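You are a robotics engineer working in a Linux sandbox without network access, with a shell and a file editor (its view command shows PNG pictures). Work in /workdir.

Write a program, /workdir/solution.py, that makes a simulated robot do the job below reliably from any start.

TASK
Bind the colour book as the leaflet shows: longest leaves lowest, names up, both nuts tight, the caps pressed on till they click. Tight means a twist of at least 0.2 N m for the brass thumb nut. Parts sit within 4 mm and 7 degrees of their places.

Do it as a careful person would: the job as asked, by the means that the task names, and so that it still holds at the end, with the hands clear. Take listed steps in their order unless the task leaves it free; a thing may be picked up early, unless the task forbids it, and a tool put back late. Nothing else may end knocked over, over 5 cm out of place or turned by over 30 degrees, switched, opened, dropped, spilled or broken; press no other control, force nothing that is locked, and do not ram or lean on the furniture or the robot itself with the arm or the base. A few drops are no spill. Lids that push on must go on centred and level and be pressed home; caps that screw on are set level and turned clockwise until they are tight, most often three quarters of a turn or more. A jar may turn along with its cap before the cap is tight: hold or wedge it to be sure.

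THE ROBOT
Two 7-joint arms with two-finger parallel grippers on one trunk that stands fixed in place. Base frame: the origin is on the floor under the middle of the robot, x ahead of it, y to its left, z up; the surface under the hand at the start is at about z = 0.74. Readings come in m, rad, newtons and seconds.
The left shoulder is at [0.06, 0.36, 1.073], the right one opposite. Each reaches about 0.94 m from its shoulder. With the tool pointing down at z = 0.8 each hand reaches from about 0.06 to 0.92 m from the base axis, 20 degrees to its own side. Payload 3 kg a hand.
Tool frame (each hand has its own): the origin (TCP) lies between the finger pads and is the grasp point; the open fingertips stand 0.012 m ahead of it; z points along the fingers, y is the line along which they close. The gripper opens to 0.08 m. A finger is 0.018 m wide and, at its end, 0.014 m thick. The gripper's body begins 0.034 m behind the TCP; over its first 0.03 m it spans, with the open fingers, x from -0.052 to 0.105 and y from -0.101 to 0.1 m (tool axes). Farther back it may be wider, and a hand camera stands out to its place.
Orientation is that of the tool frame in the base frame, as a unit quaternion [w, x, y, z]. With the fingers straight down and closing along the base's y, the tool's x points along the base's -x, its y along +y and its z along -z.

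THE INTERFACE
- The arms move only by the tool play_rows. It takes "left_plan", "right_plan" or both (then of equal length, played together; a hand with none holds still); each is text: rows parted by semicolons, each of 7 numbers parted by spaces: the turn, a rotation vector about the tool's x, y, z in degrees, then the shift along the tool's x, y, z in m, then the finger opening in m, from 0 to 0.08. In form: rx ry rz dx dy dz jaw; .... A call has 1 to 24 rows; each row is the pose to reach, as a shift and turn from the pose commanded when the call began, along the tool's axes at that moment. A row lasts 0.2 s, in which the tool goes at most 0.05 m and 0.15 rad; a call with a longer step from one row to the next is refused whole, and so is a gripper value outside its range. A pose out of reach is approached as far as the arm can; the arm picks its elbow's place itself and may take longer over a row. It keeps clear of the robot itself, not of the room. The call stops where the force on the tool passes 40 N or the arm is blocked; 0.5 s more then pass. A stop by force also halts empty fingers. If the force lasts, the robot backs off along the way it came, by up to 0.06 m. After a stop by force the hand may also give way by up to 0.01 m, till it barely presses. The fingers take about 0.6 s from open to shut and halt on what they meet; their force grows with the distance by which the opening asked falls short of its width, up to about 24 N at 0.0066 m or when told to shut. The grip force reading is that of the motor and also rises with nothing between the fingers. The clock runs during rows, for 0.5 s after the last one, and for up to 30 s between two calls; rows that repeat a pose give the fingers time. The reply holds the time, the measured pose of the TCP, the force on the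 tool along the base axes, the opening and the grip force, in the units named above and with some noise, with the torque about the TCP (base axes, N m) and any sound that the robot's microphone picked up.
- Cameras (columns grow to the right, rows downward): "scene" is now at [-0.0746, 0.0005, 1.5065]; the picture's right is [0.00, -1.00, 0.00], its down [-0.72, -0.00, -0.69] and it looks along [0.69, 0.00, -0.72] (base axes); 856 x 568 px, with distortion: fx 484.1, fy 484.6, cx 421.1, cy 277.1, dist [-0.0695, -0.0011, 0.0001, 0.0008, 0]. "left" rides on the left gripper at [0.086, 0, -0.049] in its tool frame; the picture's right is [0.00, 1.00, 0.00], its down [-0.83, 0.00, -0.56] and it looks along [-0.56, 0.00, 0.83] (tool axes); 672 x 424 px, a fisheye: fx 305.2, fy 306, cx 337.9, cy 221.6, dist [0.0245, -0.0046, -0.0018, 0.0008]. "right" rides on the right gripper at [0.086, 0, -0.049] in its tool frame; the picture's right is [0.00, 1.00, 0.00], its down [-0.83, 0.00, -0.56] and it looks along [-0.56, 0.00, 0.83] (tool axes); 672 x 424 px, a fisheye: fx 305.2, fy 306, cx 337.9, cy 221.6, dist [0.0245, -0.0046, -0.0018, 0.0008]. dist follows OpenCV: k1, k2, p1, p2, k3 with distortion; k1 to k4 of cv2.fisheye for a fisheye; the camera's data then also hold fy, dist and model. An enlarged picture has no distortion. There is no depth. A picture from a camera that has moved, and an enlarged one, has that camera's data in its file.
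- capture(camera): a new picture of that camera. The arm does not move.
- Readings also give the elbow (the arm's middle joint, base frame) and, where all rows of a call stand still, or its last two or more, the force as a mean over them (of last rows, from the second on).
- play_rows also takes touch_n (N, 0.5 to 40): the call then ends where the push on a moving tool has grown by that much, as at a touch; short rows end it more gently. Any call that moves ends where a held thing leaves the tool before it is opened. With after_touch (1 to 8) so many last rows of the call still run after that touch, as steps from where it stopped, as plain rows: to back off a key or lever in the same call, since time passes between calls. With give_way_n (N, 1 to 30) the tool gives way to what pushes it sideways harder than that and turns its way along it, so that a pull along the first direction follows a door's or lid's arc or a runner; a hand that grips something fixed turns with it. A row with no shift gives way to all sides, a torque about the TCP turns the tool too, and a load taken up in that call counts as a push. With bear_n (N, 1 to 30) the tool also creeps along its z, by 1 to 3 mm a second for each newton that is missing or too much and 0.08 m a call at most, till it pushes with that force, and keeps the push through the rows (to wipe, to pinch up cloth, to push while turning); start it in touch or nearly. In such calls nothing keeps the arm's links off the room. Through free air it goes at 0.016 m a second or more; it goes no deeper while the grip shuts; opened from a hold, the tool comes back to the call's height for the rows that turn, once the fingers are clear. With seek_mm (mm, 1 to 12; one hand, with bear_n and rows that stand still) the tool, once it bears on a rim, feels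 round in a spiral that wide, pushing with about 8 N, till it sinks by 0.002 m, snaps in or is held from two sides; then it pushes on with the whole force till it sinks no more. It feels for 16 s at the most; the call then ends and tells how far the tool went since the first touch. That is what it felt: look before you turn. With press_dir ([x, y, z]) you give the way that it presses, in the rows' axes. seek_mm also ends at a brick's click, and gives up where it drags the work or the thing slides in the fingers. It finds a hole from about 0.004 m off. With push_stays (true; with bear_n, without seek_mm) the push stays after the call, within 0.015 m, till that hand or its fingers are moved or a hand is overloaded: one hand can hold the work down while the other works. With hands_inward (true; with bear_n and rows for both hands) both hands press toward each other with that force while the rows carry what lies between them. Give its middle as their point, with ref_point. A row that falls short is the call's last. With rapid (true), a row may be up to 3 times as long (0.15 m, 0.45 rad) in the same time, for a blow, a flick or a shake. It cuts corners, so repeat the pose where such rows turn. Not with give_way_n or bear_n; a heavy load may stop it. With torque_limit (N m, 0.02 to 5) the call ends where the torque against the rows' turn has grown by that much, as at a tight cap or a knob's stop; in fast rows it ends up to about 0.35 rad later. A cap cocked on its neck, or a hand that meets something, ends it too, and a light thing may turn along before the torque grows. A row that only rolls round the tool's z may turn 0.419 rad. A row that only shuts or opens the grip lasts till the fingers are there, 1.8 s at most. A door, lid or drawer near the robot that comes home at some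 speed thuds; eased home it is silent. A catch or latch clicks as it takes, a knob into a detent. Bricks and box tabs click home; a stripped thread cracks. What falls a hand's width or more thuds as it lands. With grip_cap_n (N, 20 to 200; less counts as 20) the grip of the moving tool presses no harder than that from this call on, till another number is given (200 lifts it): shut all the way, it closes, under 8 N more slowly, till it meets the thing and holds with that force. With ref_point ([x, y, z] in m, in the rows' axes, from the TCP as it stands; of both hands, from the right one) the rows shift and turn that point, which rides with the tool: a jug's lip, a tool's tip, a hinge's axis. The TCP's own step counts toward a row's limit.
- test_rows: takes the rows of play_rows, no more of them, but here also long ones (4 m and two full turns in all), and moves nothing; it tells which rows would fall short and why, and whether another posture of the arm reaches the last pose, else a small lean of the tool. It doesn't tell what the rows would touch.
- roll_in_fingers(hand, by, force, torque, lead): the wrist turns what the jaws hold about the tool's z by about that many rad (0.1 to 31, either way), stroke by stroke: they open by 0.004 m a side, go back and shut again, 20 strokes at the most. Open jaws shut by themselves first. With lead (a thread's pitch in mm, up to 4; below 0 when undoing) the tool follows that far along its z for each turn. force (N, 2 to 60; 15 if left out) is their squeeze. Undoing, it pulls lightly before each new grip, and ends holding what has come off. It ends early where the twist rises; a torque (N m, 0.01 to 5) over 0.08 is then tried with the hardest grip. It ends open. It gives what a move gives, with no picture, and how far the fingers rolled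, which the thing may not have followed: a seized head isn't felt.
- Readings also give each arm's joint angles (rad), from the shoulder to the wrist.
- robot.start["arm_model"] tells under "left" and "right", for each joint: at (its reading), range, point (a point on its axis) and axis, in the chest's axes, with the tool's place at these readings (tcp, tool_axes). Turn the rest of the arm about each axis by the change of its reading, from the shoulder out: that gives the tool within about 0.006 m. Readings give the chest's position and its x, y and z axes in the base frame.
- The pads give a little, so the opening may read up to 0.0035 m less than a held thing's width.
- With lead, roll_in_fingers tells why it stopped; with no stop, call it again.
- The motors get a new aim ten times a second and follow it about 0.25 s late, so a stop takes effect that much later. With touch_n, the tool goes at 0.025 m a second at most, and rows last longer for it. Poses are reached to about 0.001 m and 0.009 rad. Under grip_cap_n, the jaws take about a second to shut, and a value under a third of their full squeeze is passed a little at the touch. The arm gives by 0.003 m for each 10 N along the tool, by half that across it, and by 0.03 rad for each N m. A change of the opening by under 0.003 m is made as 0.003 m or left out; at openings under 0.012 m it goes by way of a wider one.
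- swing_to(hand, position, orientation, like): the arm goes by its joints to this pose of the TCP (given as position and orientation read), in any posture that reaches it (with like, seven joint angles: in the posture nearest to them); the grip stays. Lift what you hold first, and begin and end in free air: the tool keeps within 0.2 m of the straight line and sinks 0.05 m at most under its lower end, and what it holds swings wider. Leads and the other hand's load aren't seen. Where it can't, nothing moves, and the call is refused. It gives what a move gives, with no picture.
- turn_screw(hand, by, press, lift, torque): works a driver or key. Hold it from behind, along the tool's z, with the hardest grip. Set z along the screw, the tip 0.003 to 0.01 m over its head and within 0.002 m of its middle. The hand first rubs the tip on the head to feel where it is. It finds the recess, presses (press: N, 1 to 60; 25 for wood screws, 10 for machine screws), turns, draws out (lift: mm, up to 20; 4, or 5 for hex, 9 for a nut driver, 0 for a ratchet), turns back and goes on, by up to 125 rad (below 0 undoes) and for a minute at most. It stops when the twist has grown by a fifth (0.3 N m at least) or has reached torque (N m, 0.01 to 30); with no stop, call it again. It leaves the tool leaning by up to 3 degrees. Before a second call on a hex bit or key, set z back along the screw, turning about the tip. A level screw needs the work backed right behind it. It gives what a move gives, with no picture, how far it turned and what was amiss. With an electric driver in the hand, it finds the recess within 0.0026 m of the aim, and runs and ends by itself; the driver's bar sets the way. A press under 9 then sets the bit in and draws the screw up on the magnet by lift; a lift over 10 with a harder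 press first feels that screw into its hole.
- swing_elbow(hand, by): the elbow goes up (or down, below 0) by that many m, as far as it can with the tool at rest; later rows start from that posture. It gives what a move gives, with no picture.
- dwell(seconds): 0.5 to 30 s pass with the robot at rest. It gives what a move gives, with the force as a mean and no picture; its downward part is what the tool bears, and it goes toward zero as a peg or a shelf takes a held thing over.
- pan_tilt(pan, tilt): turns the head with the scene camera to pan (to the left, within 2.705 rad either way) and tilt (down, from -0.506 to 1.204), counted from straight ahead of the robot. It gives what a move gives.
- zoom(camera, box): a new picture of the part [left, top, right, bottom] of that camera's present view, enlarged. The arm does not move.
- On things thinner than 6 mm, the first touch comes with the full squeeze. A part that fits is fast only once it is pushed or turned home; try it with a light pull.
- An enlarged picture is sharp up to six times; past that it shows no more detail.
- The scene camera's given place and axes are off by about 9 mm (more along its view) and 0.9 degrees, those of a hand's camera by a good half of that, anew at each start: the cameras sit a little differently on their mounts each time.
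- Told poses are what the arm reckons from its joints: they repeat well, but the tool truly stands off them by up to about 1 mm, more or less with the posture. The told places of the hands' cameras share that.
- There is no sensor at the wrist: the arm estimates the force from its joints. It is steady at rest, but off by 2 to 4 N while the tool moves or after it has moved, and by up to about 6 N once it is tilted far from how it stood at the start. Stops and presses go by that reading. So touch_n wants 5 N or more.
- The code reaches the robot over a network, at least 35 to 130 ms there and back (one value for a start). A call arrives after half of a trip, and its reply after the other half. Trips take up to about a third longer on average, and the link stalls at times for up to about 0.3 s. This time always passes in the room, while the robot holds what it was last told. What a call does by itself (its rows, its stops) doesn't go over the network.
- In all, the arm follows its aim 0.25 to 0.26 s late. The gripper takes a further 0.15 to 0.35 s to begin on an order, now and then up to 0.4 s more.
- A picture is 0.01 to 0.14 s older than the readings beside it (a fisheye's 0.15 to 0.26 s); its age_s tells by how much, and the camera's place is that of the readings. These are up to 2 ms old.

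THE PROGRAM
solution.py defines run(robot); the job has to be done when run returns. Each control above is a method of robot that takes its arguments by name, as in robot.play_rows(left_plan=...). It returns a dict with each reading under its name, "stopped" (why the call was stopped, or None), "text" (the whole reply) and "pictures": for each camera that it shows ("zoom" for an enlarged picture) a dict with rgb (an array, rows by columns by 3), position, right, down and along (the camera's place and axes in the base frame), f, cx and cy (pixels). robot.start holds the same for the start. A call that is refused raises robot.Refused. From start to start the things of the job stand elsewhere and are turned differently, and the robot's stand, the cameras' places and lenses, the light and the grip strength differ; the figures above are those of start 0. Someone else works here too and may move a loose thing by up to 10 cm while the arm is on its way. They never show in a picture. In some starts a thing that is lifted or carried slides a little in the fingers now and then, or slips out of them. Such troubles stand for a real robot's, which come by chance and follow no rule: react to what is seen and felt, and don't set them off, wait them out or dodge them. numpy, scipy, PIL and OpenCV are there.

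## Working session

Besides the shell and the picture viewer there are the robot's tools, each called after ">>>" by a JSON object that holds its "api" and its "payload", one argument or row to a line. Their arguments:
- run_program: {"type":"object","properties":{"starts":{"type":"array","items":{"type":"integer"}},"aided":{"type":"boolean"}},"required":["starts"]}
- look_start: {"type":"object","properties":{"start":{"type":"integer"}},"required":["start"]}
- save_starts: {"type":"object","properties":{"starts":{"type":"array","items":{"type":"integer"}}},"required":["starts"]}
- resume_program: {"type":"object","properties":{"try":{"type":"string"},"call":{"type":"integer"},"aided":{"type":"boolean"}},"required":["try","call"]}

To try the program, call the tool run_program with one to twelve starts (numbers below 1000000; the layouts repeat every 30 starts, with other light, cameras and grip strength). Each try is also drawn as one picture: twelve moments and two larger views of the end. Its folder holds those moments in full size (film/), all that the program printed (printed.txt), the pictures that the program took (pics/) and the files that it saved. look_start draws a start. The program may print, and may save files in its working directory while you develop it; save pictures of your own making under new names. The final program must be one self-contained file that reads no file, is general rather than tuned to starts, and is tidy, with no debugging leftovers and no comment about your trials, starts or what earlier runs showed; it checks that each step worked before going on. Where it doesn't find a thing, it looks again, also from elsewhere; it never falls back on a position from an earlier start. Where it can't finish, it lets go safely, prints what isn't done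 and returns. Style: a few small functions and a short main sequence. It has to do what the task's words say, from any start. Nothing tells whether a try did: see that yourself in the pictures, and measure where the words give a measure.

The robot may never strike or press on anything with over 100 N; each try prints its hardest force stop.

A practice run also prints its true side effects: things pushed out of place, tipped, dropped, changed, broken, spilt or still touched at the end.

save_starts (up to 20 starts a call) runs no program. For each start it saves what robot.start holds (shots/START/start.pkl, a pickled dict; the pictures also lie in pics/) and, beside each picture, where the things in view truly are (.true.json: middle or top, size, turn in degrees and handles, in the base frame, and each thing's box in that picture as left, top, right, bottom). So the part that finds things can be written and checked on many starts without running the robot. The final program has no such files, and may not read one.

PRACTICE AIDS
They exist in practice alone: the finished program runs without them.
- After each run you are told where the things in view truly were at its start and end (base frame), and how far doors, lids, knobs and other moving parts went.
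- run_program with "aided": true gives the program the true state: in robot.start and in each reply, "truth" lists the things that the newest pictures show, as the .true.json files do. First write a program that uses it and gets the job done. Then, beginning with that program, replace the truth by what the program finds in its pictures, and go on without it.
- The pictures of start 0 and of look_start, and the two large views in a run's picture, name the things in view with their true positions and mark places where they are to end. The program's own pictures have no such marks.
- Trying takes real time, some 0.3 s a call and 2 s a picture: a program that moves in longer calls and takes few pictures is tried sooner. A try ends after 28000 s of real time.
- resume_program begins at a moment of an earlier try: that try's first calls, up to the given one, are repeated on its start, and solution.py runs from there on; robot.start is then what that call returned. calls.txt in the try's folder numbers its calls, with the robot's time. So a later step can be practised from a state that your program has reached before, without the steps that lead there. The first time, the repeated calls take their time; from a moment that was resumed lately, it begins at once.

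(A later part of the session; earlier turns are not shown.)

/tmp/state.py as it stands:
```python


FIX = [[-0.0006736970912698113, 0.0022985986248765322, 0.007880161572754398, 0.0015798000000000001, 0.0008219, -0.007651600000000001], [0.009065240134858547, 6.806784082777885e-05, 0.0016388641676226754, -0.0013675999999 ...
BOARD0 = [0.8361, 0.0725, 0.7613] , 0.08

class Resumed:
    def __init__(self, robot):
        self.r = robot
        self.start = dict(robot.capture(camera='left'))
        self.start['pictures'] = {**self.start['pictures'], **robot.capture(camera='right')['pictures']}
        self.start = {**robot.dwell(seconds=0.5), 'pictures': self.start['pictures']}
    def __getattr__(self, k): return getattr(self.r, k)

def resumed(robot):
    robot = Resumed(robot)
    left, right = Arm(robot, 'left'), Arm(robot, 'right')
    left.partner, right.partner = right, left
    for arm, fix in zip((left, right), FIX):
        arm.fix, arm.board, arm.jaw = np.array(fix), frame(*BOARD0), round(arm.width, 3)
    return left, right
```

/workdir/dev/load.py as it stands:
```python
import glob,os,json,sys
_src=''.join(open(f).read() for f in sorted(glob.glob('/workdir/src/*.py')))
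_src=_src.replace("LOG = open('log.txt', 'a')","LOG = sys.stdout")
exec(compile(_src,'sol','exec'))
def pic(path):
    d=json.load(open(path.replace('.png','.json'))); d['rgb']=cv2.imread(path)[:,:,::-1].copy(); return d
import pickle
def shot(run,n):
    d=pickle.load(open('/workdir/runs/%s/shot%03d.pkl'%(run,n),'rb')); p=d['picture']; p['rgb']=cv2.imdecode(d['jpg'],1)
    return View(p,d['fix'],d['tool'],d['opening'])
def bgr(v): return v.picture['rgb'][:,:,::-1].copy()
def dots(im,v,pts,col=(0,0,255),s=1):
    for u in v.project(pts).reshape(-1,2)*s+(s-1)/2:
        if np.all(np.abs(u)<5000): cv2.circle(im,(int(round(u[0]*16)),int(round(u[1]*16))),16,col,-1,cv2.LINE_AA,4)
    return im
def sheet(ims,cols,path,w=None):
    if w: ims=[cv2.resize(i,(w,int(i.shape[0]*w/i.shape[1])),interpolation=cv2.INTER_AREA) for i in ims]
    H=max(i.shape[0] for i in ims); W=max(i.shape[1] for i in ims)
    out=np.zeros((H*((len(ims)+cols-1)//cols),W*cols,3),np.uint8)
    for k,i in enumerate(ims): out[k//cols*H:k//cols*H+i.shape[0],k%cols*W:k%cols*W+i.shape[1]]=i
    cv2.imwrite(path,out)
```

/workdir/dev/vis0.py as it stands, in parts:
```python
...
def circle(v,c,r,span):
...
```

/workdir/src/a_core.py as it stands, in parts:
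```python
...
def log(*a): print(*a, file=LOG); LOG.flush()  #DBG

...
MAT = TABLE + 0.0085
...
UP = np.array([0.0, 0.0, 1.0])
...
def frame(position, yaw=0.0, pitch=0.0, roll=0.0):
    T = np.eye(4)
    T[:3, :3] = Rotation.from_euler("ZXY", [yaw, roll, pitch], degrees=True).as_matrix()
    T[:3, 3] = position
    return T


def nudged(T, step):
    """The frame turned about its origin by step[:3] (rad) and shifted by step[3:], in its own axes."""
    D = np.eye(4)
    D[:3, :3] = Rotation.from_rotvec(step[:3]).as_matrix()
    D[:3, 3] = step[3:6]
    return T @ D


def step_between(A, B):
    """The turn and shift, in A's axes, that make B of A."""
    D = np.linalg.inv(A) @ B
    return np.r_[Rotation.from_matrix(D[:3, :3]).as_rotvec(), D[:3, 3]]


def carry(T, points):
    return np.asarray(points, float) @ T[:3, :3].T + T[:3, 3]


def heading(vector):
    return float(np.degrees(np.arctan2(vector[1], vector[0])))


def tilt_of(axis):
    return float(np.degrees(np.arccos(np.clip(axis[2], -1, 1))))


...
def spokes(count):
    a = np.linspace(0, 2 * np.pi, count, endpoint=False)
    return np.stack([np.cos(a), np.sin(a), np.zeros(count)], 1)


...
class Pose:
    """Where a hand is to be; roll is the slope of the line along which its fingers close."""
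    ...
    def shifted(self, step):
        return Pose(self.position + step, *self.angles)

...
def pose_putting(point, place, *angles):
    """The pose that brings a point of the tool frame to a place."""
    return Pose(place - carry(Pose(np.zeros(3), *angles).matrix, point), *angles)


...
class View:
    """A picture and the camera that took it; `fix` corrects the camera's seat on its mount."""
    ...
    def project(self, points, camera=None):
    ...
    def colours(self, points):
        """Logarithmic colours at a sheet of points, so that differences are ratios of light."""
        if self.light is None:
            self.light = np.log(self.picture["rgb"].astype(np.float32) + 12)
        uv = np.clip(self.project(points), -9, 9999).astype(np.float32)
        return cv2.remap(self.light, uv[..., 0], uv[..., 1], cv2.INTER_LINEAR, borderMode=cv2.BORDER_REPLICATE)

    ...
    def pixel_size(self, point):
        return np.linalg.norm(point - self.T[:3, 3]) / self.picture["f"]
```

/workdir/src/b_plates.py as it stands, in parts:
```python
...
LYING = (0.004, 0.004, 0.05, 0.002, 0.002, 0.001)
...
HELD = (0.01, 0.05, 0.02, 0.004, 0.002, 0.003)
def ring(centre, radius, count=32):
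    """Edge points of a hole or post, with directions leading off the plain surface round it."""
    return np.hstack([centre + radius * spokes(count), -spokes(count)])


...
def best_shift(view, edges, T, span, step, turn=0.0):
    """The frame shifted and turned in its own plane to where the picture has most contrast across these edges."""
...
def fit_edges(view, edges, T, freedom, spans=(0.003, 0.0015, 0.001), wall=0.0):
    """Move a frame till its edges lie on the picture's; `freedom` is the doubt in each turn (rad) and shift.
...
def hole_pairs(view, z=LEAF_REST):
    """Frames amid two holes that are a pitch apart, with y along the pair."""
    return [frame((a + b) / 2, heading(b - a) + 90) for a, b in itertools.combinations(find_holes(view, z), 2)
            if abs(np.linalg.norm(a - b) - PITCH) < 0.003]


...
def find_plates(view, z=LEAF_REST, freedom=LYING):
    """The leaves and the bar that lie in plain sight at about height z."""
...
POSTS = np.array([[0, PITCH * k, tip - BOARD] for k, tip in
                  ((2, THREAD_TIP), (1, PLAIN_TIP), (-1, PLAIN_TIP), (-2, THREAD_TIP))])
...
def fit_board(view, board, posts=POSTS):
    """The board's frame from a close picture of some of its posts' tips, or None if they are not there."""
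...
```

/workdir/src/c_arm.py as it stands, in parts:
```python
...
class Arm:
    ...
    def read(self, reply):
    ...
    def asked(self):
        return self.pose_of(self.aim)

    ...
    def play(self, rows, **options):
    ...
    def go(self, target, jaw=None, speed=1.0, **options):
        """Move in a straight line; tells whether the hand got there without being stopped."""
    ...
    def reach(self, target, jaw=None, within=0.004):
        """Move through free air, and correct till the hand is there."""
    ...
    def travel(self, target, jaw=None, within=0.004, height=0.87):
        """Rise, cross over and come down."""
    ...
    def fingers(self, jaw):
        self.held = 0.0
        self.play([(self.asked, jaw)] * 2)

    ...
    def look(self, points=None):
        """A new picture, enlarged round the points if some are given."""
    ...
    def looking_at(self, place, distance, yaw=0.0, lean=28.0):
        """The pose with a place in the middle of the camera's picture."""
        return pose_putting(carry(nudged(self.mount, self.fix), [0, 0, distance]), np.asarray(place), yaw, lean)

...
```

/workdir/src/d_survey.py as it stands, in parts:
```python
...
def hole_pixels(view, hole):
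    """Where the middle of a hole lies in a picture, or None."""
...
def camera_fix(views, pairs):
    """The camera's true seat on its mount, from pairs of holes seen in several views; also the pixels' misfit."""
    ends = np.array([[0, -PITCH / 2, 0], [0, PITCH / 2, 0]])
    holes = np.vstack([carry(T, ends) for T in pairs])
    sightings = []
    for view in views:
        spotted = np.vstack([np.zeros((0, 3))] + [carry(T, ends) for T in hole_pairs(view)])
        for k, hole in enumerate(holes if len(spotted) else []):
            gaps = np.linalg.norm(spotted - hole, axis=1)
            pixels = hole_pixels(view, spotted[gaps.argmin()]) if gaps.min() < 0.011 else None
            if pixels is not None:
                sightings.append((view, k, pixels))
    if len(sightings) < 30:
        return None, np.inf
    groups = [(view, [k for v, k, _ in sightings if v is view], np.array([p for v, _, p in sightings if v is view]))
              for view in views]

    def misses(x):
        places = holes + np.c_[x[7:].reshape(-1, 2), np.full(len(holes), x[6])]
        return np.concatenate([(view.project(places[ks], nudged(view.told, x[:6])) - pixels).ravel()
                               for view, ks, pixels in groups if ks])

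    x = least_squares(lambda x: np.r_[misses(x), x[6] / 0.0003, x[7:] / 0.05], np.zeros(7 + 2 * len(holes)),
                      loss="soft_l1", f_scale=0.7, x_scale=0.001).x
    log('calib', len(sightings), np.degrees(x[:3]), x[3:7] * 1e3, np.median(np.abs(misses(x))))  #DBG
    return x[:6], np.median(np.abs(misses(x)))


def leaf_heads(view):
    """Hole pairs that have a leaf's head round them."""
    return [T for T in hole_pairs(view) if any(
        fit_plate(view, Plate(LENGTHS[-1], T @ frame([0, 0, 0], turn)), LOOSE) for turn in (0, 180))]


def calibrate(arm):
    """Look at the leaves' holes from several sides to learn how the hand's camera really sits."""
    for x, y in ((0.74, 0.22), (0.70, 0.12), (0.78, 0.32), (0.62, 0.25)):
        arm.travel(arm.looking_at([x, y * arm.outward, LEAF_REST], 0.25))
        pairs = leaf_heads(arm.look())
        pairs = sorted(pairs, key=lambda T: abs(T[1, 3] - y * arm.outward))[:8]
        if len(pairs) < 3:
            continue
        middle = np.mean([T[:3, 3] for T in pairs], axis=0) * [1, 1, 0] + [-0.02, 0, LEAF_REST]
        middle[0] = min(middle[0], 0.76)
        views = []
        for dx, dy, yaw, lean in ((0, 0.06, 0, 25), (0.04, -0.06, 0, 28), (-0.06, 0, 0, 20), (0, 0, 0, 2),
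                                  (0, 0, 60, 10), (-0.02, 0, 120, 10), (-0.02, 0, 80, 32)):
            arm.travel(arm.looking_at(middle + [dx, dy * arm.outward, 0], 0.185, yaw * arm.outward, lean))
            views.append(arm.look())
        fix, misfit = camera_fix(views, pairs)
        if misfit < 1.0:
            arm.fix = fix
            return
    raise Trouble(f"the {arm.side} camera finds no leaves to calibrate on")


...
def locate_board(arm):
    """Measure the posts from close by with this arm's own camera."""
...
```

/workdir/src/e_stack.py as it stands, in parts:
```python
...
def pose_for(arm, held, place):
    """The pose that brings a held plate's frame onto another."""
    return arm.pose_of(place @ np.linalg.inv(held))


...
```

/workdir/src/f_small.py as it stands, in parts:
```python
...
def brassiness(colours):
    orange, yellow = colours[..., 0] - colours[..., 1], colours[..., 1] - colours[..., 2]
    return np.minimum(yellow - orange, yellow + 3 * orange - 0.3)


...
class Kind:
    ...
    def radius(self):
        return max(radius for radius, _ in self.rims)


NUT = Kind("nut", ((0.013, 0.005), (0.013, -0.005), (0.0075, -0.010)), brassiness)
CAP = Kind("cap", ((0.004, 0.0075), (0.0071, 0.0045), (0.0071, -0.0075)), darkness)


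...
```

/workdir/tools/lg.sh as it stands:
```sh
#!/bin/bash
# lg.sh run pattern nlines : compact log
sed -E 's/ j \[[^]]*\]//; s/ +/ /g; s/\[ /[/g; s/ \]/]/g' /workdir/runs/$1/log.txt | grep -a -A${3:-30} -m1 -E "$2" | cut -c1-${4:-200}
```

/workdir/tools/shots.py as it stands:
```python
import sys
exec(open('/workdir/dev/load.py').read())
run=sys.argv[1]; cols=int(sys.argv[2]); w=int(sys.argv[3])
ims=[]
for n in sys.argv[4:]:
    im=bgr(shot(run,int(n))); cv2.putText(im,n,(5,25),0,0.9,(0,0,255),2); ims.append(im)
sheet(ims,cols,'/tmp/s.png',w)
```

```bash
cd /workdir && python3 - <<'E'
s=open('src/d_survey.py').read()
old=s[s.index("    for view in views:\n        spotted"):s.index("    if len(sightings) < 30")]
new='''    for view in views:
        for seen, (k, pair) in itertools.product(hole_pairs(view), enumerate(pairs)):
            agreement = seen[:3, 1] @ pair[:3, 1]
            if np.linalg.norm(seen[:3, 3] - pair[:3, 3]) < 0.04 and abs(agreement) > 0.99:
                middles = [hole_pixels(view, hole) for hole in carry(seen, ends * np.sign(agreement))]
                if all(middle is not None for middle in middles):
                    sightings += [(view, 2 * k + end, middle) for end, middle in enumerate(middles)]
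'''
s=s.replace(old,new).replace("if misfit < 1.0:","if misfit < 0.35:")
open('src/d_survey.py','w').write(s)
E
cat > /tmp/t.py <<'E'
exec(open('/workdir/dev/load.py').read())
import json
fixes={}
for s in (1,2,4,5,10,11,12,13):
    run='020_start%d'%s
    v=shot(run,1); pairs=sorted(leaf_heads(v),key=lambda T:abs(T[1,3]+.22))[:8]
    fix,m=camera_fix([shot(run,n) for n in range(2,9)],pairs); fixes[run]=fix
    v=shot(run,9); v=View(v.picture,fix,v.tool,v.opening); print('    ',s,[(p.T[:3,3].round(4).tolist()) for p in find_plates(v) if p.length==.096])
pickle.dump(fixes,open('dev/fixes020.pkl','wb'))
E
python3 /tmp/t.py
```

```text
calib 64 [ 0.0947 -0.0981  0.5113] [ 2.9595 -3.7655  1.403   0.9659] 0.1601049439865676
     1 [[0.6888, -0.3077, 0.7627]]
calib 60 [0.5315 0.0206 0.3055] [-1.6836  2.6626 -5.9634  0.0046] 0.21299006009665788
     2 [[0.7375, -0.2073, 0.7613]]
calib 56 [-0.085 -0.77   0.065] [-1.9829  2.2128 -4.5121  0.701 ] 0.20968586345392737
     4 [[0.6863, -0.3569, 0.7615]]
calib 64 [-0.008   0.0526 -0.0197] [ 0.4846 -6.5121 -1.4922  0.5912] 0.12603647857457645
     5 [[0.6867, -0.2585, 0.7627]]
calib 64 [-0.2044 -0.4269 -0.0143] [ 4.4374 -1.647   6.3222  0.7439] 0.14954882937632874
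     10 [[0.6879, -0.3097, 0.7628]]
calib 66 [-0.1786  0.659   0.5713] [-2.4592  1.8125 -0.5982  1.1317] 0.13703831982945758
     11 [[0.6877, -0.2587, 0.7625]]
calib 54 [-0.6855  0.4921 -0.2682] [ 9.4721  1.3862 -7.7103  0.0398] 0.18120062484356936
     12 [[0.6873, -0.2591, 0.7618]]
calib 62 [-0.6915 -0.1513  0.539 ] [-1.8455  1.2329  1.4318  0.6401] 0.1388255296097043
     13 [[0.687, -0.2571, 0.763]]
```

```bash
cd /workdir && python3 - <<'E'
s=open('src/f_small.py').read()
s=s.replace("""    return np.minimum(yellow - orange, yellow + 3 * orange - 0.3)
""","""    glare = np.maximum(colours[..., 0] - np.log(212), 0)
    return np.minimum(yellow - orange, yellow + 3 * orange - 0.3) + 3 * glare
""")
s=s.replace("""        return max(radius for radius, _ in self.rims)
""","""        return max(radius for radius, _ in self.rims)

    @property
    def hull(self):
        return np.vstack([radius * spokes(32) + height * UP for radius, height in self.rims])
""")
s+='''

def outline(view, kind, place):
    """The pixels round the part that a picture shows near a place, or None."""
    facing = Rotation.align_vectors([place - view.T[:3, 3]], [UP])[0].as_matrix()
    ticks = np.arange(-0.032, 0.032, 0.00025)
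    flat = np.stack(np.broadcast_arrays(ticks[:, None], ticks, 0.0), -1)
    points, off = place + flat @ facing.T, np.linalg.norm(flat, axis=2)
    likeness = cv2.GaussianBlur(kind.likeness(view.colours(points)), (0, 0), 1.0)
    inside = np.percentile(likeness[off < kind.radius + 0.008], 85)
    outside = np.percentile(likeness[off > kind.radius + 0.008], 70)
    mask = ndimage.binary_fill_holes(likeness > 0.45 * inside + 0.55 * outside)
    disc = cv2.getStructuringElement(cv2.MORPH_ELLIPSE, (15, 15))
    patches, count = ndimage.label(cv2.morphologyEx(mask.astype(np.uint8), cv2.MORPH_OPEN, disc))
    if not count or inside - outside < 0.15:
        return None
    patch = patches == 1 + np.argmax(ndimage.sum(off < kind.radius + 0.003, patches, range(1, count + 1)))
    view.dbg = (points, likeness, patch, inside, outside)  #DBG
    return view.project(points[patch & ~ndimage.binary_erosion(patch)])


def fit_outlines(views, kind, place):
    """The frame (z towards its top) of the part whose outline best matches these views, and the misfit."""
    directions, hull = spokes(24)[:, :2].T, kind.hull
    seen = [(view, outline(view, kind, place)) for view in views]
    seen = [(view, (pixels @ directions).max(0)) for view, pixels in seen if pixels is not None]
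    if len(seen) < 2:
        return None, np.inf

    def misses(x, start):
        points = carry(nudged(start, np.r_[x[:2] / 10, 0, x[2:] / 1000]), hull)
        return np.concatenate([((view.project(points) @ directions).max(0) - extent) * view.pixel_size(place) * 1000
                               for view, extent in seen])

    starts = [frame(place, yaw, pitch) for yaw, pitch in
              [(0, 0), (0, 180)] + list(itertools.product(range(0, 360, 60), (55, 110)))]
    fits = [(least_squares(misses, np.zeros(5), args=(T,), loss="soft_l1", f_scale=0.3, max_nfev=25), T) for T in starts]
    fit, start = min(fits, key=lambda item: item[0].cost)
    fit_outlines.costs = [(round(f.cost, 1), round(tilt_of(nudged(T, np.r_[f.x[:2] / 10, 0, 0, 0, 0])[:3, 2]))) for f, T in sorted(fits, key=lambda item: item[0].cost)]  #DBG
    return nudged(start, np.r_[fit.x[:2] / 10, 0, fit.x[2:] / 1000]), np.median(np.abs(fit.fun)) / 1000
'''
open('src/f_small.py','w').write(s)
E
cat > dev/t11.py <<'E'
exec(open('/workdir/dev/load.py').read())
fixes=pickle.load(open('dev/fixes020.pkl','rb'))
for kind in (NUT,CAP):
  ims=[]
  for s in (1,2,4,5,10,11,12,13):
    run='020_start%d'%s
    for nm,place,shots in pickle.load(open(f'runs/{run}/data.pkl','rb')):
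        if nm!=kind.name: continue
        vs=[shot(run,n) for n in shots]; vs=[View(v.picture,fixes[run],v.tool,v.opening) for v in vs]
        if s==12: place=place+[-.006,-.009,0]
        t=time.time(); T,m=fit_outlines(vs,kind,place)
        if T is None: print(s,nm,'none'); continue
        c=fit_outlines.costs; alt=[x for x in c if abs(x[1]-c[0][1])>20][:1]
        print(s,nm,T[:3,3].round(4),'tilt %.0f to %.0f low %.4f misfit %.2f'%(tilt_of(T[:3,2]),heading(T[:3,2]),carry(T,kind.hull)[:,2].min(),m*1e3),c[0][0],[(float(a),b) for a,b in alt],'%.1fs'%(time.time()-t))
        if m>.0008: continue
        for v,n in zip(vs,shots):
            im=bgr(v); o=outline(v,kind,place)
            if o is not None:
                for u in o: cv2.circle(im,(int(u[0]),int(u[1])),2,(255,0,0),-1)
            for u in v.project(carry(T,kind.hull)): cv2.circle(im,(int(u[0]),int(u[1])),3,(0,0,255),-1)
            h=im.shape[0]; im=im[h//8:-h//8,h//8:-h//8].copy(); cv2.putText(im,f'{s}:{n}',(5,45),0,1.6,(0,0,255),3); ims.append(im)
  sheet(ims,9,f'/tmp/{kind.name}.png',160)
E
python3 dev/t11.py 2>&1 | grep -v -i "warn\|align_vec"
```

```text
1 nut [ 0.7553 -0.4871  0.7513] tilt 176 to 23 low 0.7453 misfit 0.25 2.4 [(2.5, 4)] 0.2s
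1 nut [ 0.8703 -0.3961  0.7605] tilt 176 to 2 low 0.7546 misfit 0.41 8.4 [(8.4, 3)] 0.2s
2 nut [ 0.662  -0.3764  0.7505] tilt 176 to 29 low 0.7446 misfit 0.20 2.1 [(2.2, 4)] 0.2s
2 nut [ 0.8598 -0.3396  0.7515] tilt 41 to -91 low 0.7391 misfit 0.86 110.6 [(112.0, 16)] 0.3s
4 nut [ 0.8989 -0.3907  0.7529] tilt 53 to 0 low 0.7395 misfit 0.42 10.1 [(18.0, 134)] 0.2s
4 nut [ 0.7794 -0.4336  0.7595] tilt 178 to 19 low 0.7542 misfit 0.29 8.2 [(8.2, 2)] 0.2s
5 nut [ 0.716  -0.404   0.7516] tilt 8 to -114 low 0.7407 misfit 0.25 36.3 [(36.4, 172)] 0.2s
5 nut [ 0.9056 -0.2652  0.7535] tilt 90 to -2 low 0.7405 misfit 0.37 6.8 [(24.8, 171)] 0.2s
10 nut [ 0.6283 -0.447   0.7532] tilt 92 to -94 low 0.7400 misfit 0.51 8.3 [(21.7, 172)] 0.2s
10 nut [ 0.5755 -0.377   0.7588] tilt 14 to 174 low 0.7474 misfit 0.45 13.2 [(13.3, 166)] 0.2s
11 nut [ 0.86   -0.416   0.7515] tilt 2 to -102 low 0.7413 misfit 0.28 3.7 [(3.7, 178)] 0.2s
11 nut [ 0.901  -0.1972  0.7527] tilt 45 to 4 low 0.7399 misfit 0.39 9.1 [(17.4, 143)] 0.2s
12 nut [ 0.5341 -0.2748  0.7541] tilt 87 to 169 low 0.7408 misfit 0.96 66.6 [(78.8, 170)] 0.2s
13 nut [ 0.9121 -0.2908  0.7508] tilt 1 to -123 low 0.7406 misfit 0.14 1.4 [(1.9, 178)] 0.2s
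13 nut [ 0.8994 -0.2097  0.7535] tilt 49 to 1 low 0.7405 misfit 0.33 7.4 [(15.9, 139)] 0.2s
1 cap [ 0.9111 -0.4826  0.7458] tilt 168 to 28 low 0.7376 misfit 0.38 7.8 [(8.0, 11)] 0.2s
1 cap [ 0.5774 -0.4067  0.757 ] tilt 9 to -124 low 0.7485 misfit 0.18 2.7 [(2.8, 171)] 0.2s
1 cap [ 0.7162 -0.2426  0.7379] tilt 103 to -76 low 0.7300 misfit 6.96 134.6 [(135.4, 43)] 0.2s
2 cap [ 0.6504 -0.3137  0.7565] tilt 4 to -136 low 0.7484 misfit 0.15 2.6 [(2.6, 176)] 0.2s
2 cap [ 0.6973 -0.3719  0.7471] tilt 89 to 80 low 0.7400 misfit 0.21 3.4 [(8.0, 18)] 0.2s
2 cap [ 0.8392 -0.0808  0.7439] tilt 98 to -71 low 0.7362 misfit 4.93 162.7 [(163.8, 62)] 0.2s
4 cap [ 0.817  -0.4884  0.748 ] tilt 145 to -88 low 0.7395 misfit 0.81 98.7 [(99.0, 52)] 0.2s
4 cap [ 0.5464 -0.4866  0.7474] tilt 104 to -125 low 0.7394 misfit 0.88 17.2 [(17.6, 31)] 0.2s
5 cap [ 0.7683 -0.4339  0.7481] tilt 5 to -90 low 0.7400 misfit 0.23 2.8 [(2.9, 175)] 0.2s
5 cap [ 0.7684 -0.434   0.7482] tilt 4 to -141 low 0.7402 misfit 0.28 3.1 [(3.2, 176)] 0.2s
5 cap [ 0.6535 -0.3131  0.7571] tilt 5 to -60 low 0.7490 misfit 0.33 3.8 [(3.9, 175)] 0.2s
10 cap [ 0.7444 -0.3755  0.757 ] tilt 4 to -127 low 0.7490 misfit 0.28 5.7 [(5.8, 177)] 0.2s
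10 cap [ 0.6884 -0.3642  0.7571] tilt 7 to -59 low 0.7488 misfit 0.36 6.4 [(6.9, 176)] 0.2s
10 cap none
11 cap [ 0.727  -0.4222  0.7487] tilt 2 to 171 low 0.7409 misfit 0.12 1.0 [(1.0, 178)] 0.2s
11 cap [ 0.7407 -0.2805  0.7435] tilt 98 to -96 low 0.7359 misfit 6.54 210.3 [(211.0, 50)] 0.2s
12 cap [ 0.7316 -0.4367  0.7487] tilt 76 to 31 low 0.7400 misfit 1.98 100.9 [(101.1, 102)] 0.2s
12 cap [ 0.6536 -0.4155  0.7484] tilt 38 to 8 low 0.7381 misfit 0.80 101.3 [(102.2, 140)] 0.2s
12 cap [ 0.7333 -0.4361  0.7475] tilt 2 to -133 low 0.7398 misfit 0.13 1.4 [(1.4, 178)] 0.2s
13 cap [ 0.5682 -0.3588  0.757 ] tilt 3 to -140 low 0.7492 misfit 0.14 2.8 [(2.9, 178)] 0.2s
13 cap [ 0.6024 -0.3783  0.7535] tilt 174 to -30 low 0.7456 misfit 0.30 49.0 [(49.1, 7)] 0.2s
```

View /tmp/nut.png

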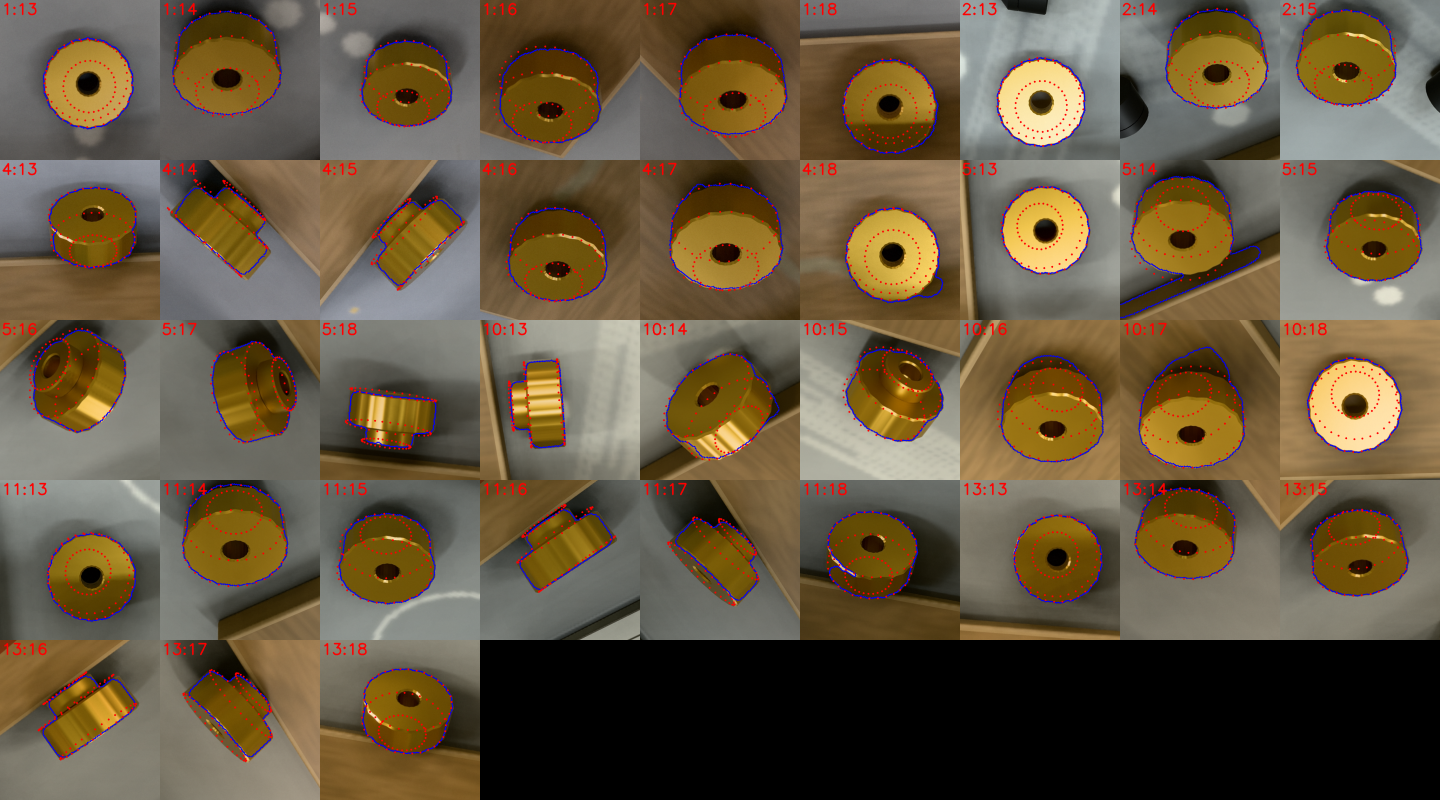

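```bash
cd /workdir
cat > dev/m6.py <<'E'


def run(robot):
    left, right = resumed(robot)
    arm = right
    locate_board(arm)
    arm.travel(arm.looking_at(arm.board[:3, 3] + [-0.08, -0.17, -0.012], 0.23)); arm.look()
    place = np.array([0.7794, -0.4336, MAT + 0.010])
    grip = pose_putting(np.array([0, 0, 0.004]), place, 0, 25)
    arm.travel(grip.shifted(0.025 * UP), jaw=0.04)
    edges = np.vstack([ring(0.005 * UP, 0.0038), ring(0.005 * UP, 0.0127, 48) * [1, 1, 1, -1, -1, -1]])
    box = 0.02 * np.vstack([np.eye(3), -np.eye(3)])
    v = arm.look(place + box)
    T = best_shift(v, edges, frame(place), 0.006, 0.0004)
    T, good = fit_edges(v, edges, T, LYING, (0.001, 0.0007, 0.0007)); log('nut', T[:3, 3], good.mean())
    grip = pose_putting(np.array([0, 0, 0.004]), T[:3, 3], 0, 25)
    arm.reach(grip.shifted(0.014 * UP), within=0.002)
    arm.go(grip, touch_n=10); log('grip', arm.grip(0.026))
    held = np.linalg.inv(arm.T) @ T; held[1, 3] = 0
    post = POSTS[3]
    short = arm.board @ frame(post + [-0.03, 0, 0.018])
    arm.travel(pose_for(arm, held, short))
    v = arm.look(np.vstack([short[:3, 3] + box, carry(arm.board, POSTS[2:] + [0.01, 0, 0])]))
    T, good = fit_edges(v, edges, arm.T @ held, HELD, (0.002, 0.001, 0.0007)); log('in hand', step_between(arm.T @ held, T) * 1e3, good.mean())
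    held = np.linalg.inv(arm.T) @ T
    arm.board = fit_board(v, arm.board, POSTS[2:])
    on = pose_for(arm, held, arm.board @ frame(post + [0, 0, 0.010]))
    arm.reach(on.shifted(0.005 * UP), within=0.0015); arm.look(on.position + box)
    arm.go(on.shifted(-0.006 * UP), speed=0.1, touch_n=6); log('on', on.position, arm.reply['text'])
    arm.look(on.position + box)
    log('held', held.tolist(), 'board', arm.board.tolist())
E
tools/res.sh 018_start4 dev/m6.py
```

```text
(no output)
```

>>> {"api": "resume_program", "payload": {
  "try": "018_start4",
  "call": 315
}}

```text
start 4: the program ran to its end; ended at 510 s after 23 calls; force stops 0; side effects: book back is still touched; book nut0 is still touched; picture: runs/021_start4/film.png
truly, at the start (base frame, m): clay shade leaf middle [0.796, 0.272, 0.759], turned -90.0 degrees; sage shade leaf middle [0.653, 0.272, 0.759], turned -90.0 degrees; pine shade leaf middle [0.781, 0.198, 0.759], turned -90.0 degrees; mist shade leaf middle [0.638, 0.198, 0.759], turned -90.0 degrees; peach shade leaf middle [0.819, 0.124, 0.759], turned -90.0 degrees; brick shade leaf middle [0.675, 0.124, 0.759], turned -90.0 degrees; moss shade leaf middle [0.804, 0.05, 0.759], turned -90.0 degrees; amber shade leaf middle [0.661, 0.05, 0.759], turned -90.0 degrees; willow shade leaf middle [0.819, -0.21, 0.759], turned -90.0 degrees; ivy shade leaf middle [0.675, -0.21, 0.759], turned -90.0 degrees; rust shade leaf middle [0.781, -0.284, 0.759], turned -90.0 degrees; shell shade leaf middle [0.638, -0.284, 0.759], turned -90.0 degrees; fern shade leaf middle [0.796, -0.358, 0.759], turned -90.0 degrees; apricot shade leaf middle [0.653, -0.358, 0.759], turned -90.0 degrees; clamp bar middle [0.588,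 -0.08, 0.76], turned -90.0 degrees; brass thumb nut middle [0.78, -0.435, 0.756], turned 30.0 degrees
truly, at the end (base frame, m): clay shade leaf middle [0.733, -0.116, 0.773], turned -90.0 degrees; sage shade leaf middle [0.748, -0.043, 0.783], turned -90.0 degrees; pine shade leaf middle [0.718, -0.044, 0.763], turned -90.0 degrees; mist shade leaf middle [0.763, -0.044, 0.793], turned -90.0 degrees; peach shade leaf middle [0.755, -0.116, 0.788], turned -90.0 degrees; brick shade leaf middle [0.725, -0.116, 0.768], turned -91.0 degrees; moss shade leaf middle [0.741, -0.045, 0.778], turned -90.0 degrees; amber shade leaf middle [0.74, -0.116, 0.778], turned -90.0 degrees; willow shade leaf middle [0.756, -0.044, 0.788], turned -90.0 degrees; ivy shade leaf middle [0.726, -0.045, 0.768], turned -90.0 degrees; rust shade leaf middle [0.718, -0.116, 0.763], turned -90.0 degrees; shell shade leaf middle [0.763, -0.117, 0.793], turned -90.0 degrees; fern shade leaf middle [0.733, -0.045, 0.773], turned -90.0 degrees; apricot shade leaf middle [0.748, -0.116, 0.783], turned -90.0 degrees; clamp bar middle [0.783, -0.08, 0.799], turned -90.0 degrees; brass thumb nut middle [0.782, -0.128, 0.823], turned 24.0 degrees
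```

```bash
cd /workdir && tools/lg.sh 021_start4 "shot 2" 40 330; tail -2 runs/021_start4/calls.txt; python3 tools/shots.py 021_start4 3 450 1 2 3 4 5 6
```

```text
 shot 2
 r 8 err [-0.8 -0.5 -0.6] 0.0 -0.0 at [0.7769 -0.4341 0.8694] 0 25 0.2 f [0.6 -0.4 1.6] w 0.0402 494.7 
 r 5 err [0.3 0.1 -0.4] -0.1 -0.0 at [0.778 -0.4335 0.7867] 0 25 0.2 f [-0.2 0. 1.] w 0.0402 496.3 
 shot 3
contrast 0.92
nut [0.78 -0.4345 0.76] 1.0
 r 4 err [-0.4 0.3 -0.5] -0.1 -0.0 at [0.7779 -0.4342 0.7771] 0 25 0.2 f [0.3 -0.2 0.4] w 0.0402 497.8 
 r 4 err [-0.8 0.2 0.5] -0.0 0.1 at [0.7775 -0.4343 0.7641] 0 25 -0.1 f [0.3 -1.5 2.2] w 0.0402 499.3 {'touch_n': 10} 
 r 2 err [0.2 0.5 0.2] 0.0 0.1 at [0.7785 -0.434 0.7638] 0 25 0.0 f [1.6 -0.2 4.3] w 0.0246 500.9 
grip True
 r 6 err [0. -0.1 -0.1] -0.0 0.0 at [0.7785 -0.4341 0.8699] 0 25 -0.1 f [-0.4 -0.7 -0.4] w 0.0246 502.7 
 r 10 err [0. 0.5 -1.1] 0.1 -0.0 at [0.7498 -0.127 0.8689] 0 25 -0.1 f [-0.4 -0.7 0.2] w 0.0246 505.3 
 r 4 err [0.2 -0.5 -0.1] 0.1 -0.0 at [0.75 -0.128 0.8398] 0 25 -0.1 f [0.6 -0.5 1.3] w 0.0246 506.7 
 shot 4
in hand [1.8872 4.5981 0.0166 -1.3502 0.5895 0.3899] 0.75
contrast 0.9
fit_board [0.7813 -0.0795 0.7619] 0.01 96 0.98
 r 4 err [0.4 0.1 -0.5] 0.1 0.0 at [0.7815 -0.128 0.8363] 0 25 -0.1 f [-0.4 -0.6 -0.1] w 0.0246 508.4 
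 shot 5
 r 6 err [0.1 0.1 4.] 0.1 -0.1 at [0.7812 -0.128 0.8298] 0 25 -0.1 f [-0.2 -2. -0.1] w 0.0246 509.9 {'touch_n': 6} stopped in row 4 (right hand): the force on the tool changed by as much as was asked; the commanded pose now lies on the row's line, as far along as the tool got 
on [0.7811 -0.1281 0.8318] clock: 509.9
left_position: [0.5503, 0.4399, 0.9801]
left_orientation: [-0.03, 0.937, 0.339, 0.081]
left_force: [1.2, 1.0, 2.0]
left_moment: [-0.22, 0.13, 0.05]
left_width: 0.0521
left_gripper_force: 0.1
left_joint angles: [0.227, -0.087, -0.375, 2.464, -0.213, 0.621, -2.433]
left_elbow: [0.1139, 0.3781, 1.3951]
right_position: [0.7812, -0.128, 0.8298]
right_orientation: [0.001, 0.976, 0.001, 0.219]
right_force: [-0.2, -2.0, -0.1]
right_moment: [0.1, -0.04, 0.15]
right_width: 0.0246
right_gripper_force: 27.3
right_joint angles: [2.601, -1.396, -1.892, 1.532, -1.789, 1.028, -2.037]
right_elbow: [0.3709, -0.4559, 1.1021]
right joints allow a turn about the tool's z of: [4.189, -1.571]
chest position: [0.0001, -0.0001, 1.073]
chest axes: [[1.0, 0.0, 0.0], [0.0, 1.0, 0.0], [0.0, 0.0, 1.0]]
head pan, tilt: [-0.15, 0.768]
337 509.9 s play_rows
338 510.0 s zoom
```

View /tmp/s.png

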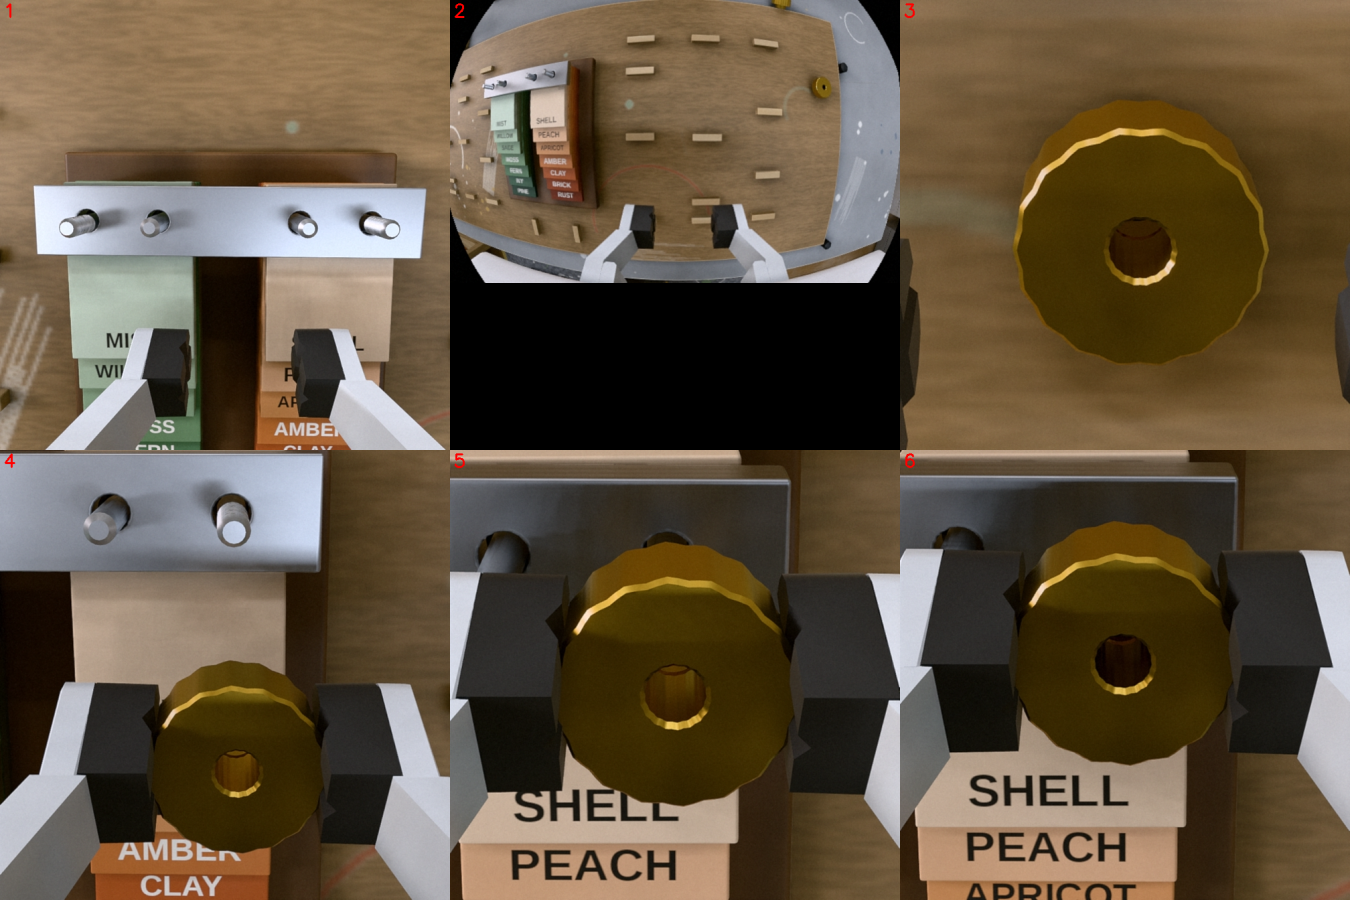

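```bash
cd /workdir && cat > dev/m7.py <<'E'


def turn(arm, axis, by, drop=0.0, n=12, **o):
    p = arm.asked
    rows = []
    for k in list(np.linspace(0, 1, n + 1)[1:]) + [1]:
        Q = frame(axis, by * k) @ frame(-axis)
        rows.append((Pose(carry(Q, p.position) - drop * k * UP, p.yaw + by * k, p.lean, p.roll), arm.jaw))
    arm.play(rows, **o); log('      moment', arm.moment)

def run(robot):
    left, right = resumed(robot)
    arm = right; arm.jaw = 0.0
    axis = np.array([0.7825, -0.128, 0])
    box = 0.02 * np.vstack([np.eye(3), -np.eye(3)])
    turn(arm, axis, -100, 0.0005, 16); arm.look(arm.pose.position + box)
    arm.fingers(0.036); arm.look(arm.pose.position + box)
    arm.reach(arm.asked.shifted(0.03 * UP))
    arm.reach(Pose(np.array([0.7825, -0.128, 0.86]), -60, 0)); arm.look(np.array([0.7825, -0.128, 0.825]) + box)
    arm.go(Pose(np.array([0.7825, -0.128, 0.832]), -60, 0), touch_n=8); arm.look(np.array([0.7825, -0.128, 0.825]) + box)
    for k in range(2):
        r = robot.roll_in_fingers(hand='right', by=12.56, lead=1.0, torque=0.3); arm.read(r); arm.aim = arm.T
        log(r['text']); arm.look(np.array([0.7825, -0.128, 0.825]) + box)
E
tools/res.sh 018_start4 dev/m7.py
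```

```text
(no output)
```

>>> {"api": "resume_program", "payload": {
  "try": "021_start4",
  "call": 338
}}

```text
start 4: the program crashed; ended at 517 s after 8 calls; force stops 0; side effects: none; picture: runs/022_start4/film.png
truly, at the start (base frame, m): clay shade leaf middle [0.796, 0.272, 0.759], turned -90.0 degrees; sage shade leaf middle [0.653, 0.272, 0.759], turned -90.0 degrees; pine shade leaf middle [0.781, 0.198, 0.759], turned -90.0 degrees; mist shade leaf middle [0.638, 0.198, 0.759], turned -90.0 degrees; peach shade leaf middle [0.819, 0.124, 0.759], turned -90.0 degrees; brick shade leaf middle [0.675, 0.124, 0.759], turned -90.0 degrees; moss shade leaf middle [0.804, 0.05, 0.759], turned -90.0 degrees; amber shade leaf middle [0.661, 0.05, 0.759], turned -90.0 degrees; willow shade leaf middle [0.819, -0.21, 0.759], turned -90.0 degrees; ivy shade leaf middle [0.675, -0.21, 0.759], turned -90.0 degrees; rust shade leaf middle [0.781, -0.284, 0.759], turned -90.0 degrees; shell shade leaf middle [0.638, -0.284, 0.759], turned -90.0 degrees; fern shade leaf middle [0.796, -0.358, 0.759], turned -90.0 degrees; apricot shade leaf middle [0.653, -0.358, 0.759], turned -90.0 degrees; clamp bar middle [0.588, -0.08, 0.76], turned -90.0 degrees; brass thumb nut middle [0.78, -0.435, 0.756], turned 30.0 degrees
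truly, at the end (base frame, m): clay shade leaf middle [0.734, -0.115, 0.773], turned -91.0 degrees; sage shade leaf middle [0.749, -0.043, 0.783], turned -91.0 degrees; pine shade leaf middle [0.719, -0.043, 0.763], turned -91.0 degrees; mist shade leaf middle [0.764, -0.044, 0.793], turned -90.0 degrees; peach shade leaf middle [0.755, -0.116, 0.788], turned -90.0 degrees; brick shade leaf middle [0.726, -0.115, 0.768], turned -91.0 degrees; moss shade leaf middle [0.742, -0.044, 0.778], turned -90.0 degrees; amber shade leaf middle [0.74, -0.115, 0.778], turned -91.0 degrees; willow shade leaf middle [0.757, -0.044, 0.788], turned -90.0 degrees; ivy shade leaf middle [0.727, -0.044, 0.768], turned -90.0 degrees; rust shade leaf middle [0.719, -0.115, 0.763], turned -90.0 degrees; shell shade leaf middle [0.763, -0.116, 0.793], turned -90.0 degrees; fern shade leaf middle [0.734, -0.044, 0.773], turned -91.0 degrees; apricot shade leaf middle [0.749, -0.116, 0.783], turned -91.0 degrees; clamp bar middle [0.783, -0.08, 0.799], turned -91.0 degrees; brass thumb nut middle [0.782, -0.128, 0.816], turned -39.0 degrees
Traceback (most recent call last):
  File "solution.py", line 1016, in run
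    arm.reach(arm.asked.shifted(0.03 * UP))
    ~~~~~~~~~^^^^^^^^^^^^^^^^^^^^^^^^^^^^^^
  File "solution.py", line 545, in reach
    raise Trouble(f"the {self.side} hand does not get to {target.position.round(3)}")
<run_path>.Trouble: the right hand does not get to [ 0.783 -0.127  0.859]
```

```bash
cd /workdir && cut -c1-330 runs/022_start4/log.txt; grep -a "^    r" runs/018_start4/log.txt | sed -E 's/.* at (\[[^]]*\]) (\S+) (\S+) .* j (\[[^]]*\]) ([0-9.]+).*/\5 \1 \2 \3 \4/' | awk 'NR%9==1'; python3 tools/shots.py 022_start4 2 450 1 2
```

```text
    r 17 err [-0.9 -0.6 -0.4] 37.6 -0.2 at [ 0.7818 -0.1274  0.8289] -62 25 -0.0 f [0.4 0.2 0.7] w 0.0246 j [ 2.9 -1.7 -1.6  1.2 -2.1  1.7 -1.2] 514.1   
      moment [0.12 0.08 0.02]
  shot 1
    r 2 err [-0.9 -0.6  0.4] 37.2 -0.3 at [ 0.7818 -0.1274  0.8297] -63 25 0.0 f [ 0.  -0.5  0.7] w 0.0356 j [ 2.9 -1.7 -1.6  1.2 -2.1  1.7 -1.2] 515.6   
  shot 2
    r 4 err [-1.4 -0.7  0.8] 37.2 -0.3 at [ 0.7813 -0.1275  0.8601] -63 25 0.0 f [1.2 0.7 0.6] w 0.0356 j [ 2.9 -1.5 -1.6  1.2 -1.9  1.7 -1.1] 517.1   
3.2 [ 0.5504 -0.4019  1.0226] -110 5 [ 0.  -0.1 -0.1  2.3 -0.1  1.  -1.2]
78.3 [ 0.7245 -0.1658  0.8581] -80 32 [ 0.7  0.8 -0.3  1.5 -0.4  1.  -1.1]
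102.8 [ 0.7969 -0.2841  0.7695] 0 25 [-0.   0.9  0.1  1.6 -0.5  0.2 -2.6]
120.2 [ 0.7335 -0.1162  0.9797] 0 25 [ 0.3  0.4  0.1  1.8 -0.4  0.5 -2.5]
189.0 [ 0.7332 -0.0439  0.8341] 0 26 [ 0.5  0.8 -0.1  1.7 -0.5  0.3 -2.2]
205.9 [ 0.7969 -0.3569  0.7696] 0 25 [-0.2  0.9  0.1  1.7 -0.5  0.1 -2.8]
224.7 [ 0.5496 -0.4401  0.9789] -40 10 [ 0.1 -0.1 -0.2  2.5 -0.2  0.6 -2.4]
335.4 [ 0.7443 -0.1163  0.8254] 0 26 [ 0.5  0.8 -0.2  1.8 -0.2  0.2 -2.6]
350.5 [ 0.7805 -0.2099  0.8385] 0 40 [ 0.5  0.8 -0.4  1.9 -0.2 -0.2 -2.5]
417.9 [ 0.6356 -0.2825  0.8412] 0 25 [ 2.4 -0.6 -2.3  2.2 -1.6  0.4 -1.8]
433.6 [ 0.7601 -0.1168  0.8089] 0 24 [ 2.7 -1.2 -2.2  1.6 -1.6  0.8 -2. ]
457.5 [ 0.5874 -0.0761  0.7695] -270 25 [ 2.8 -0.9 -2.4  2.1 -0.3  0.3  2.1]
472.9 [ 0.7828 -0.0754  0.98  ] -270 26 [ 2.8 -1.1 -2.1  1.2 -0.5  1.1  2.1]
```

View /tmp/s.png

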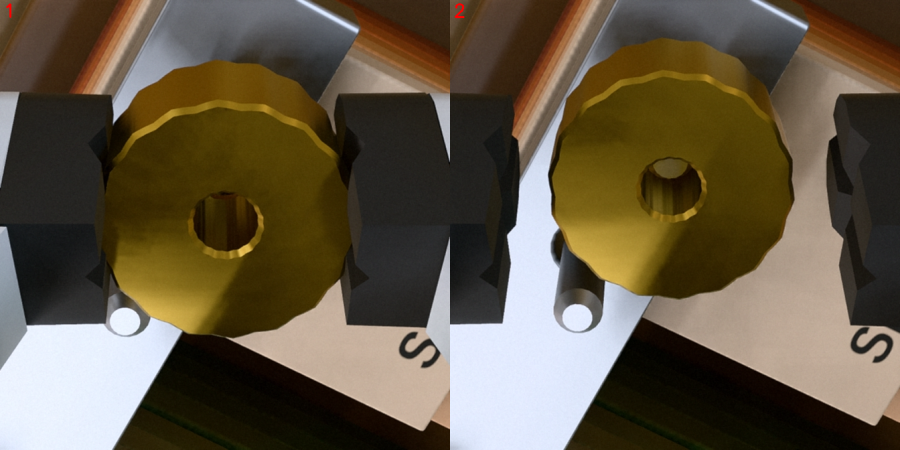

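```bash
cd /workdir; grep -a "^    r" runs/018_start4/log.txt | sed -E 's/.* at (\[[^]]*\]) (\S+) (\S+) .* j (\[[^]]*\]) ([0-9.]+).*/\5 \1 \2 \3 \4/' | awk '$1>358 && $1<420' | tail -9; python3 - <<'E'
import pickle,numpy as np
s=pickle.load(open('/workdir/shots/0/start.pkl','rb'))
m=s['arm_model']['right']
for k,v in m.items():
    if isinstance(v,list) and isinstance(v[0],dict):
        for j in v: print(j)
    else: print(k,v)
E
```

```text
358.3 [ 0.718  -0.0438  0.8031] 0 41 [ 1.   1.  -0.6  1.8  0.  -0.1 -2.4]
359.5 [ 0.718  -0.0438  0.8031] 0 41 [ 1.   1.  -0.6  1.8  0.  -0.1 -2.4]
360.9 [ 0.7182 -0.0439  0.8409] 0 41 [ 1.   0.9 -0.6  1.9  0.  -0.1 -2.4]
363.0 [ 0.7182 -0.0437  0.9799] 0 41 [ 1.1  0.6 -0.7  1.9 -0.   0.1 -2.5]
366.2 [ 0.5496 -0.4401  0.9798] -40 10 [ 1.2 -0.3 -1.3  2.4 -0.6  0.7 -2.2]
417.9 [ 0.6356 -0.2825  0.8412] 0 25 [ 2.4 -0.6 -2.3  2.2 -1.6  0.4 -1.8]
419.5 [ 0.6352 -0.2829  0.7954] 0 25 [ 2.4 -0.8 -2.4  2.1 -1.7  0.4 -1.7]
at [0.08133, 0.0377, -0.00995, 2.12232, 0.00192, 0.97721, 0.07295]
range [[-2.86234, 2.86234], [-1.72788, 1.72788], [-2.86234, 2.86234], [0.10472, 3.03687], [-2.86234, 2.86234], [-0.57596, 3.12414], [-3.64774, 2.07694]]
point [[0.06, -0.36, 0.0], [0.06, -0.36, 0.0], [0.0719, -0.359, 0.3158], [0.1541, -0.3531, 0.3127], [0.5183, -0.3271, 0.1678], [0.5183, -0.3271, 0.1678], [0.6065, -0.3208, 0.0612]]
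axis [[0.0, 0.0, 1.0], [-0.0813, 0.9967, 0.0], [0.0375, 0.0031, 0.9993], [-0.0714, 0.9975, -0.0004], [0.8292, 0.0591, -0.5558], [-0.0704, 0.9975, 0.0012], [0.0042, 0.0015, -1.0]]
slides [False, False, False, False, False, False, False]
tcp [0.6069, -0.3206, -0.0388]
tool_axes [[-1.0, 0.0026, -0.0042], [0.0026, 1.0, 0.0015], [0.0042, 0.0015, -1.0]]
```

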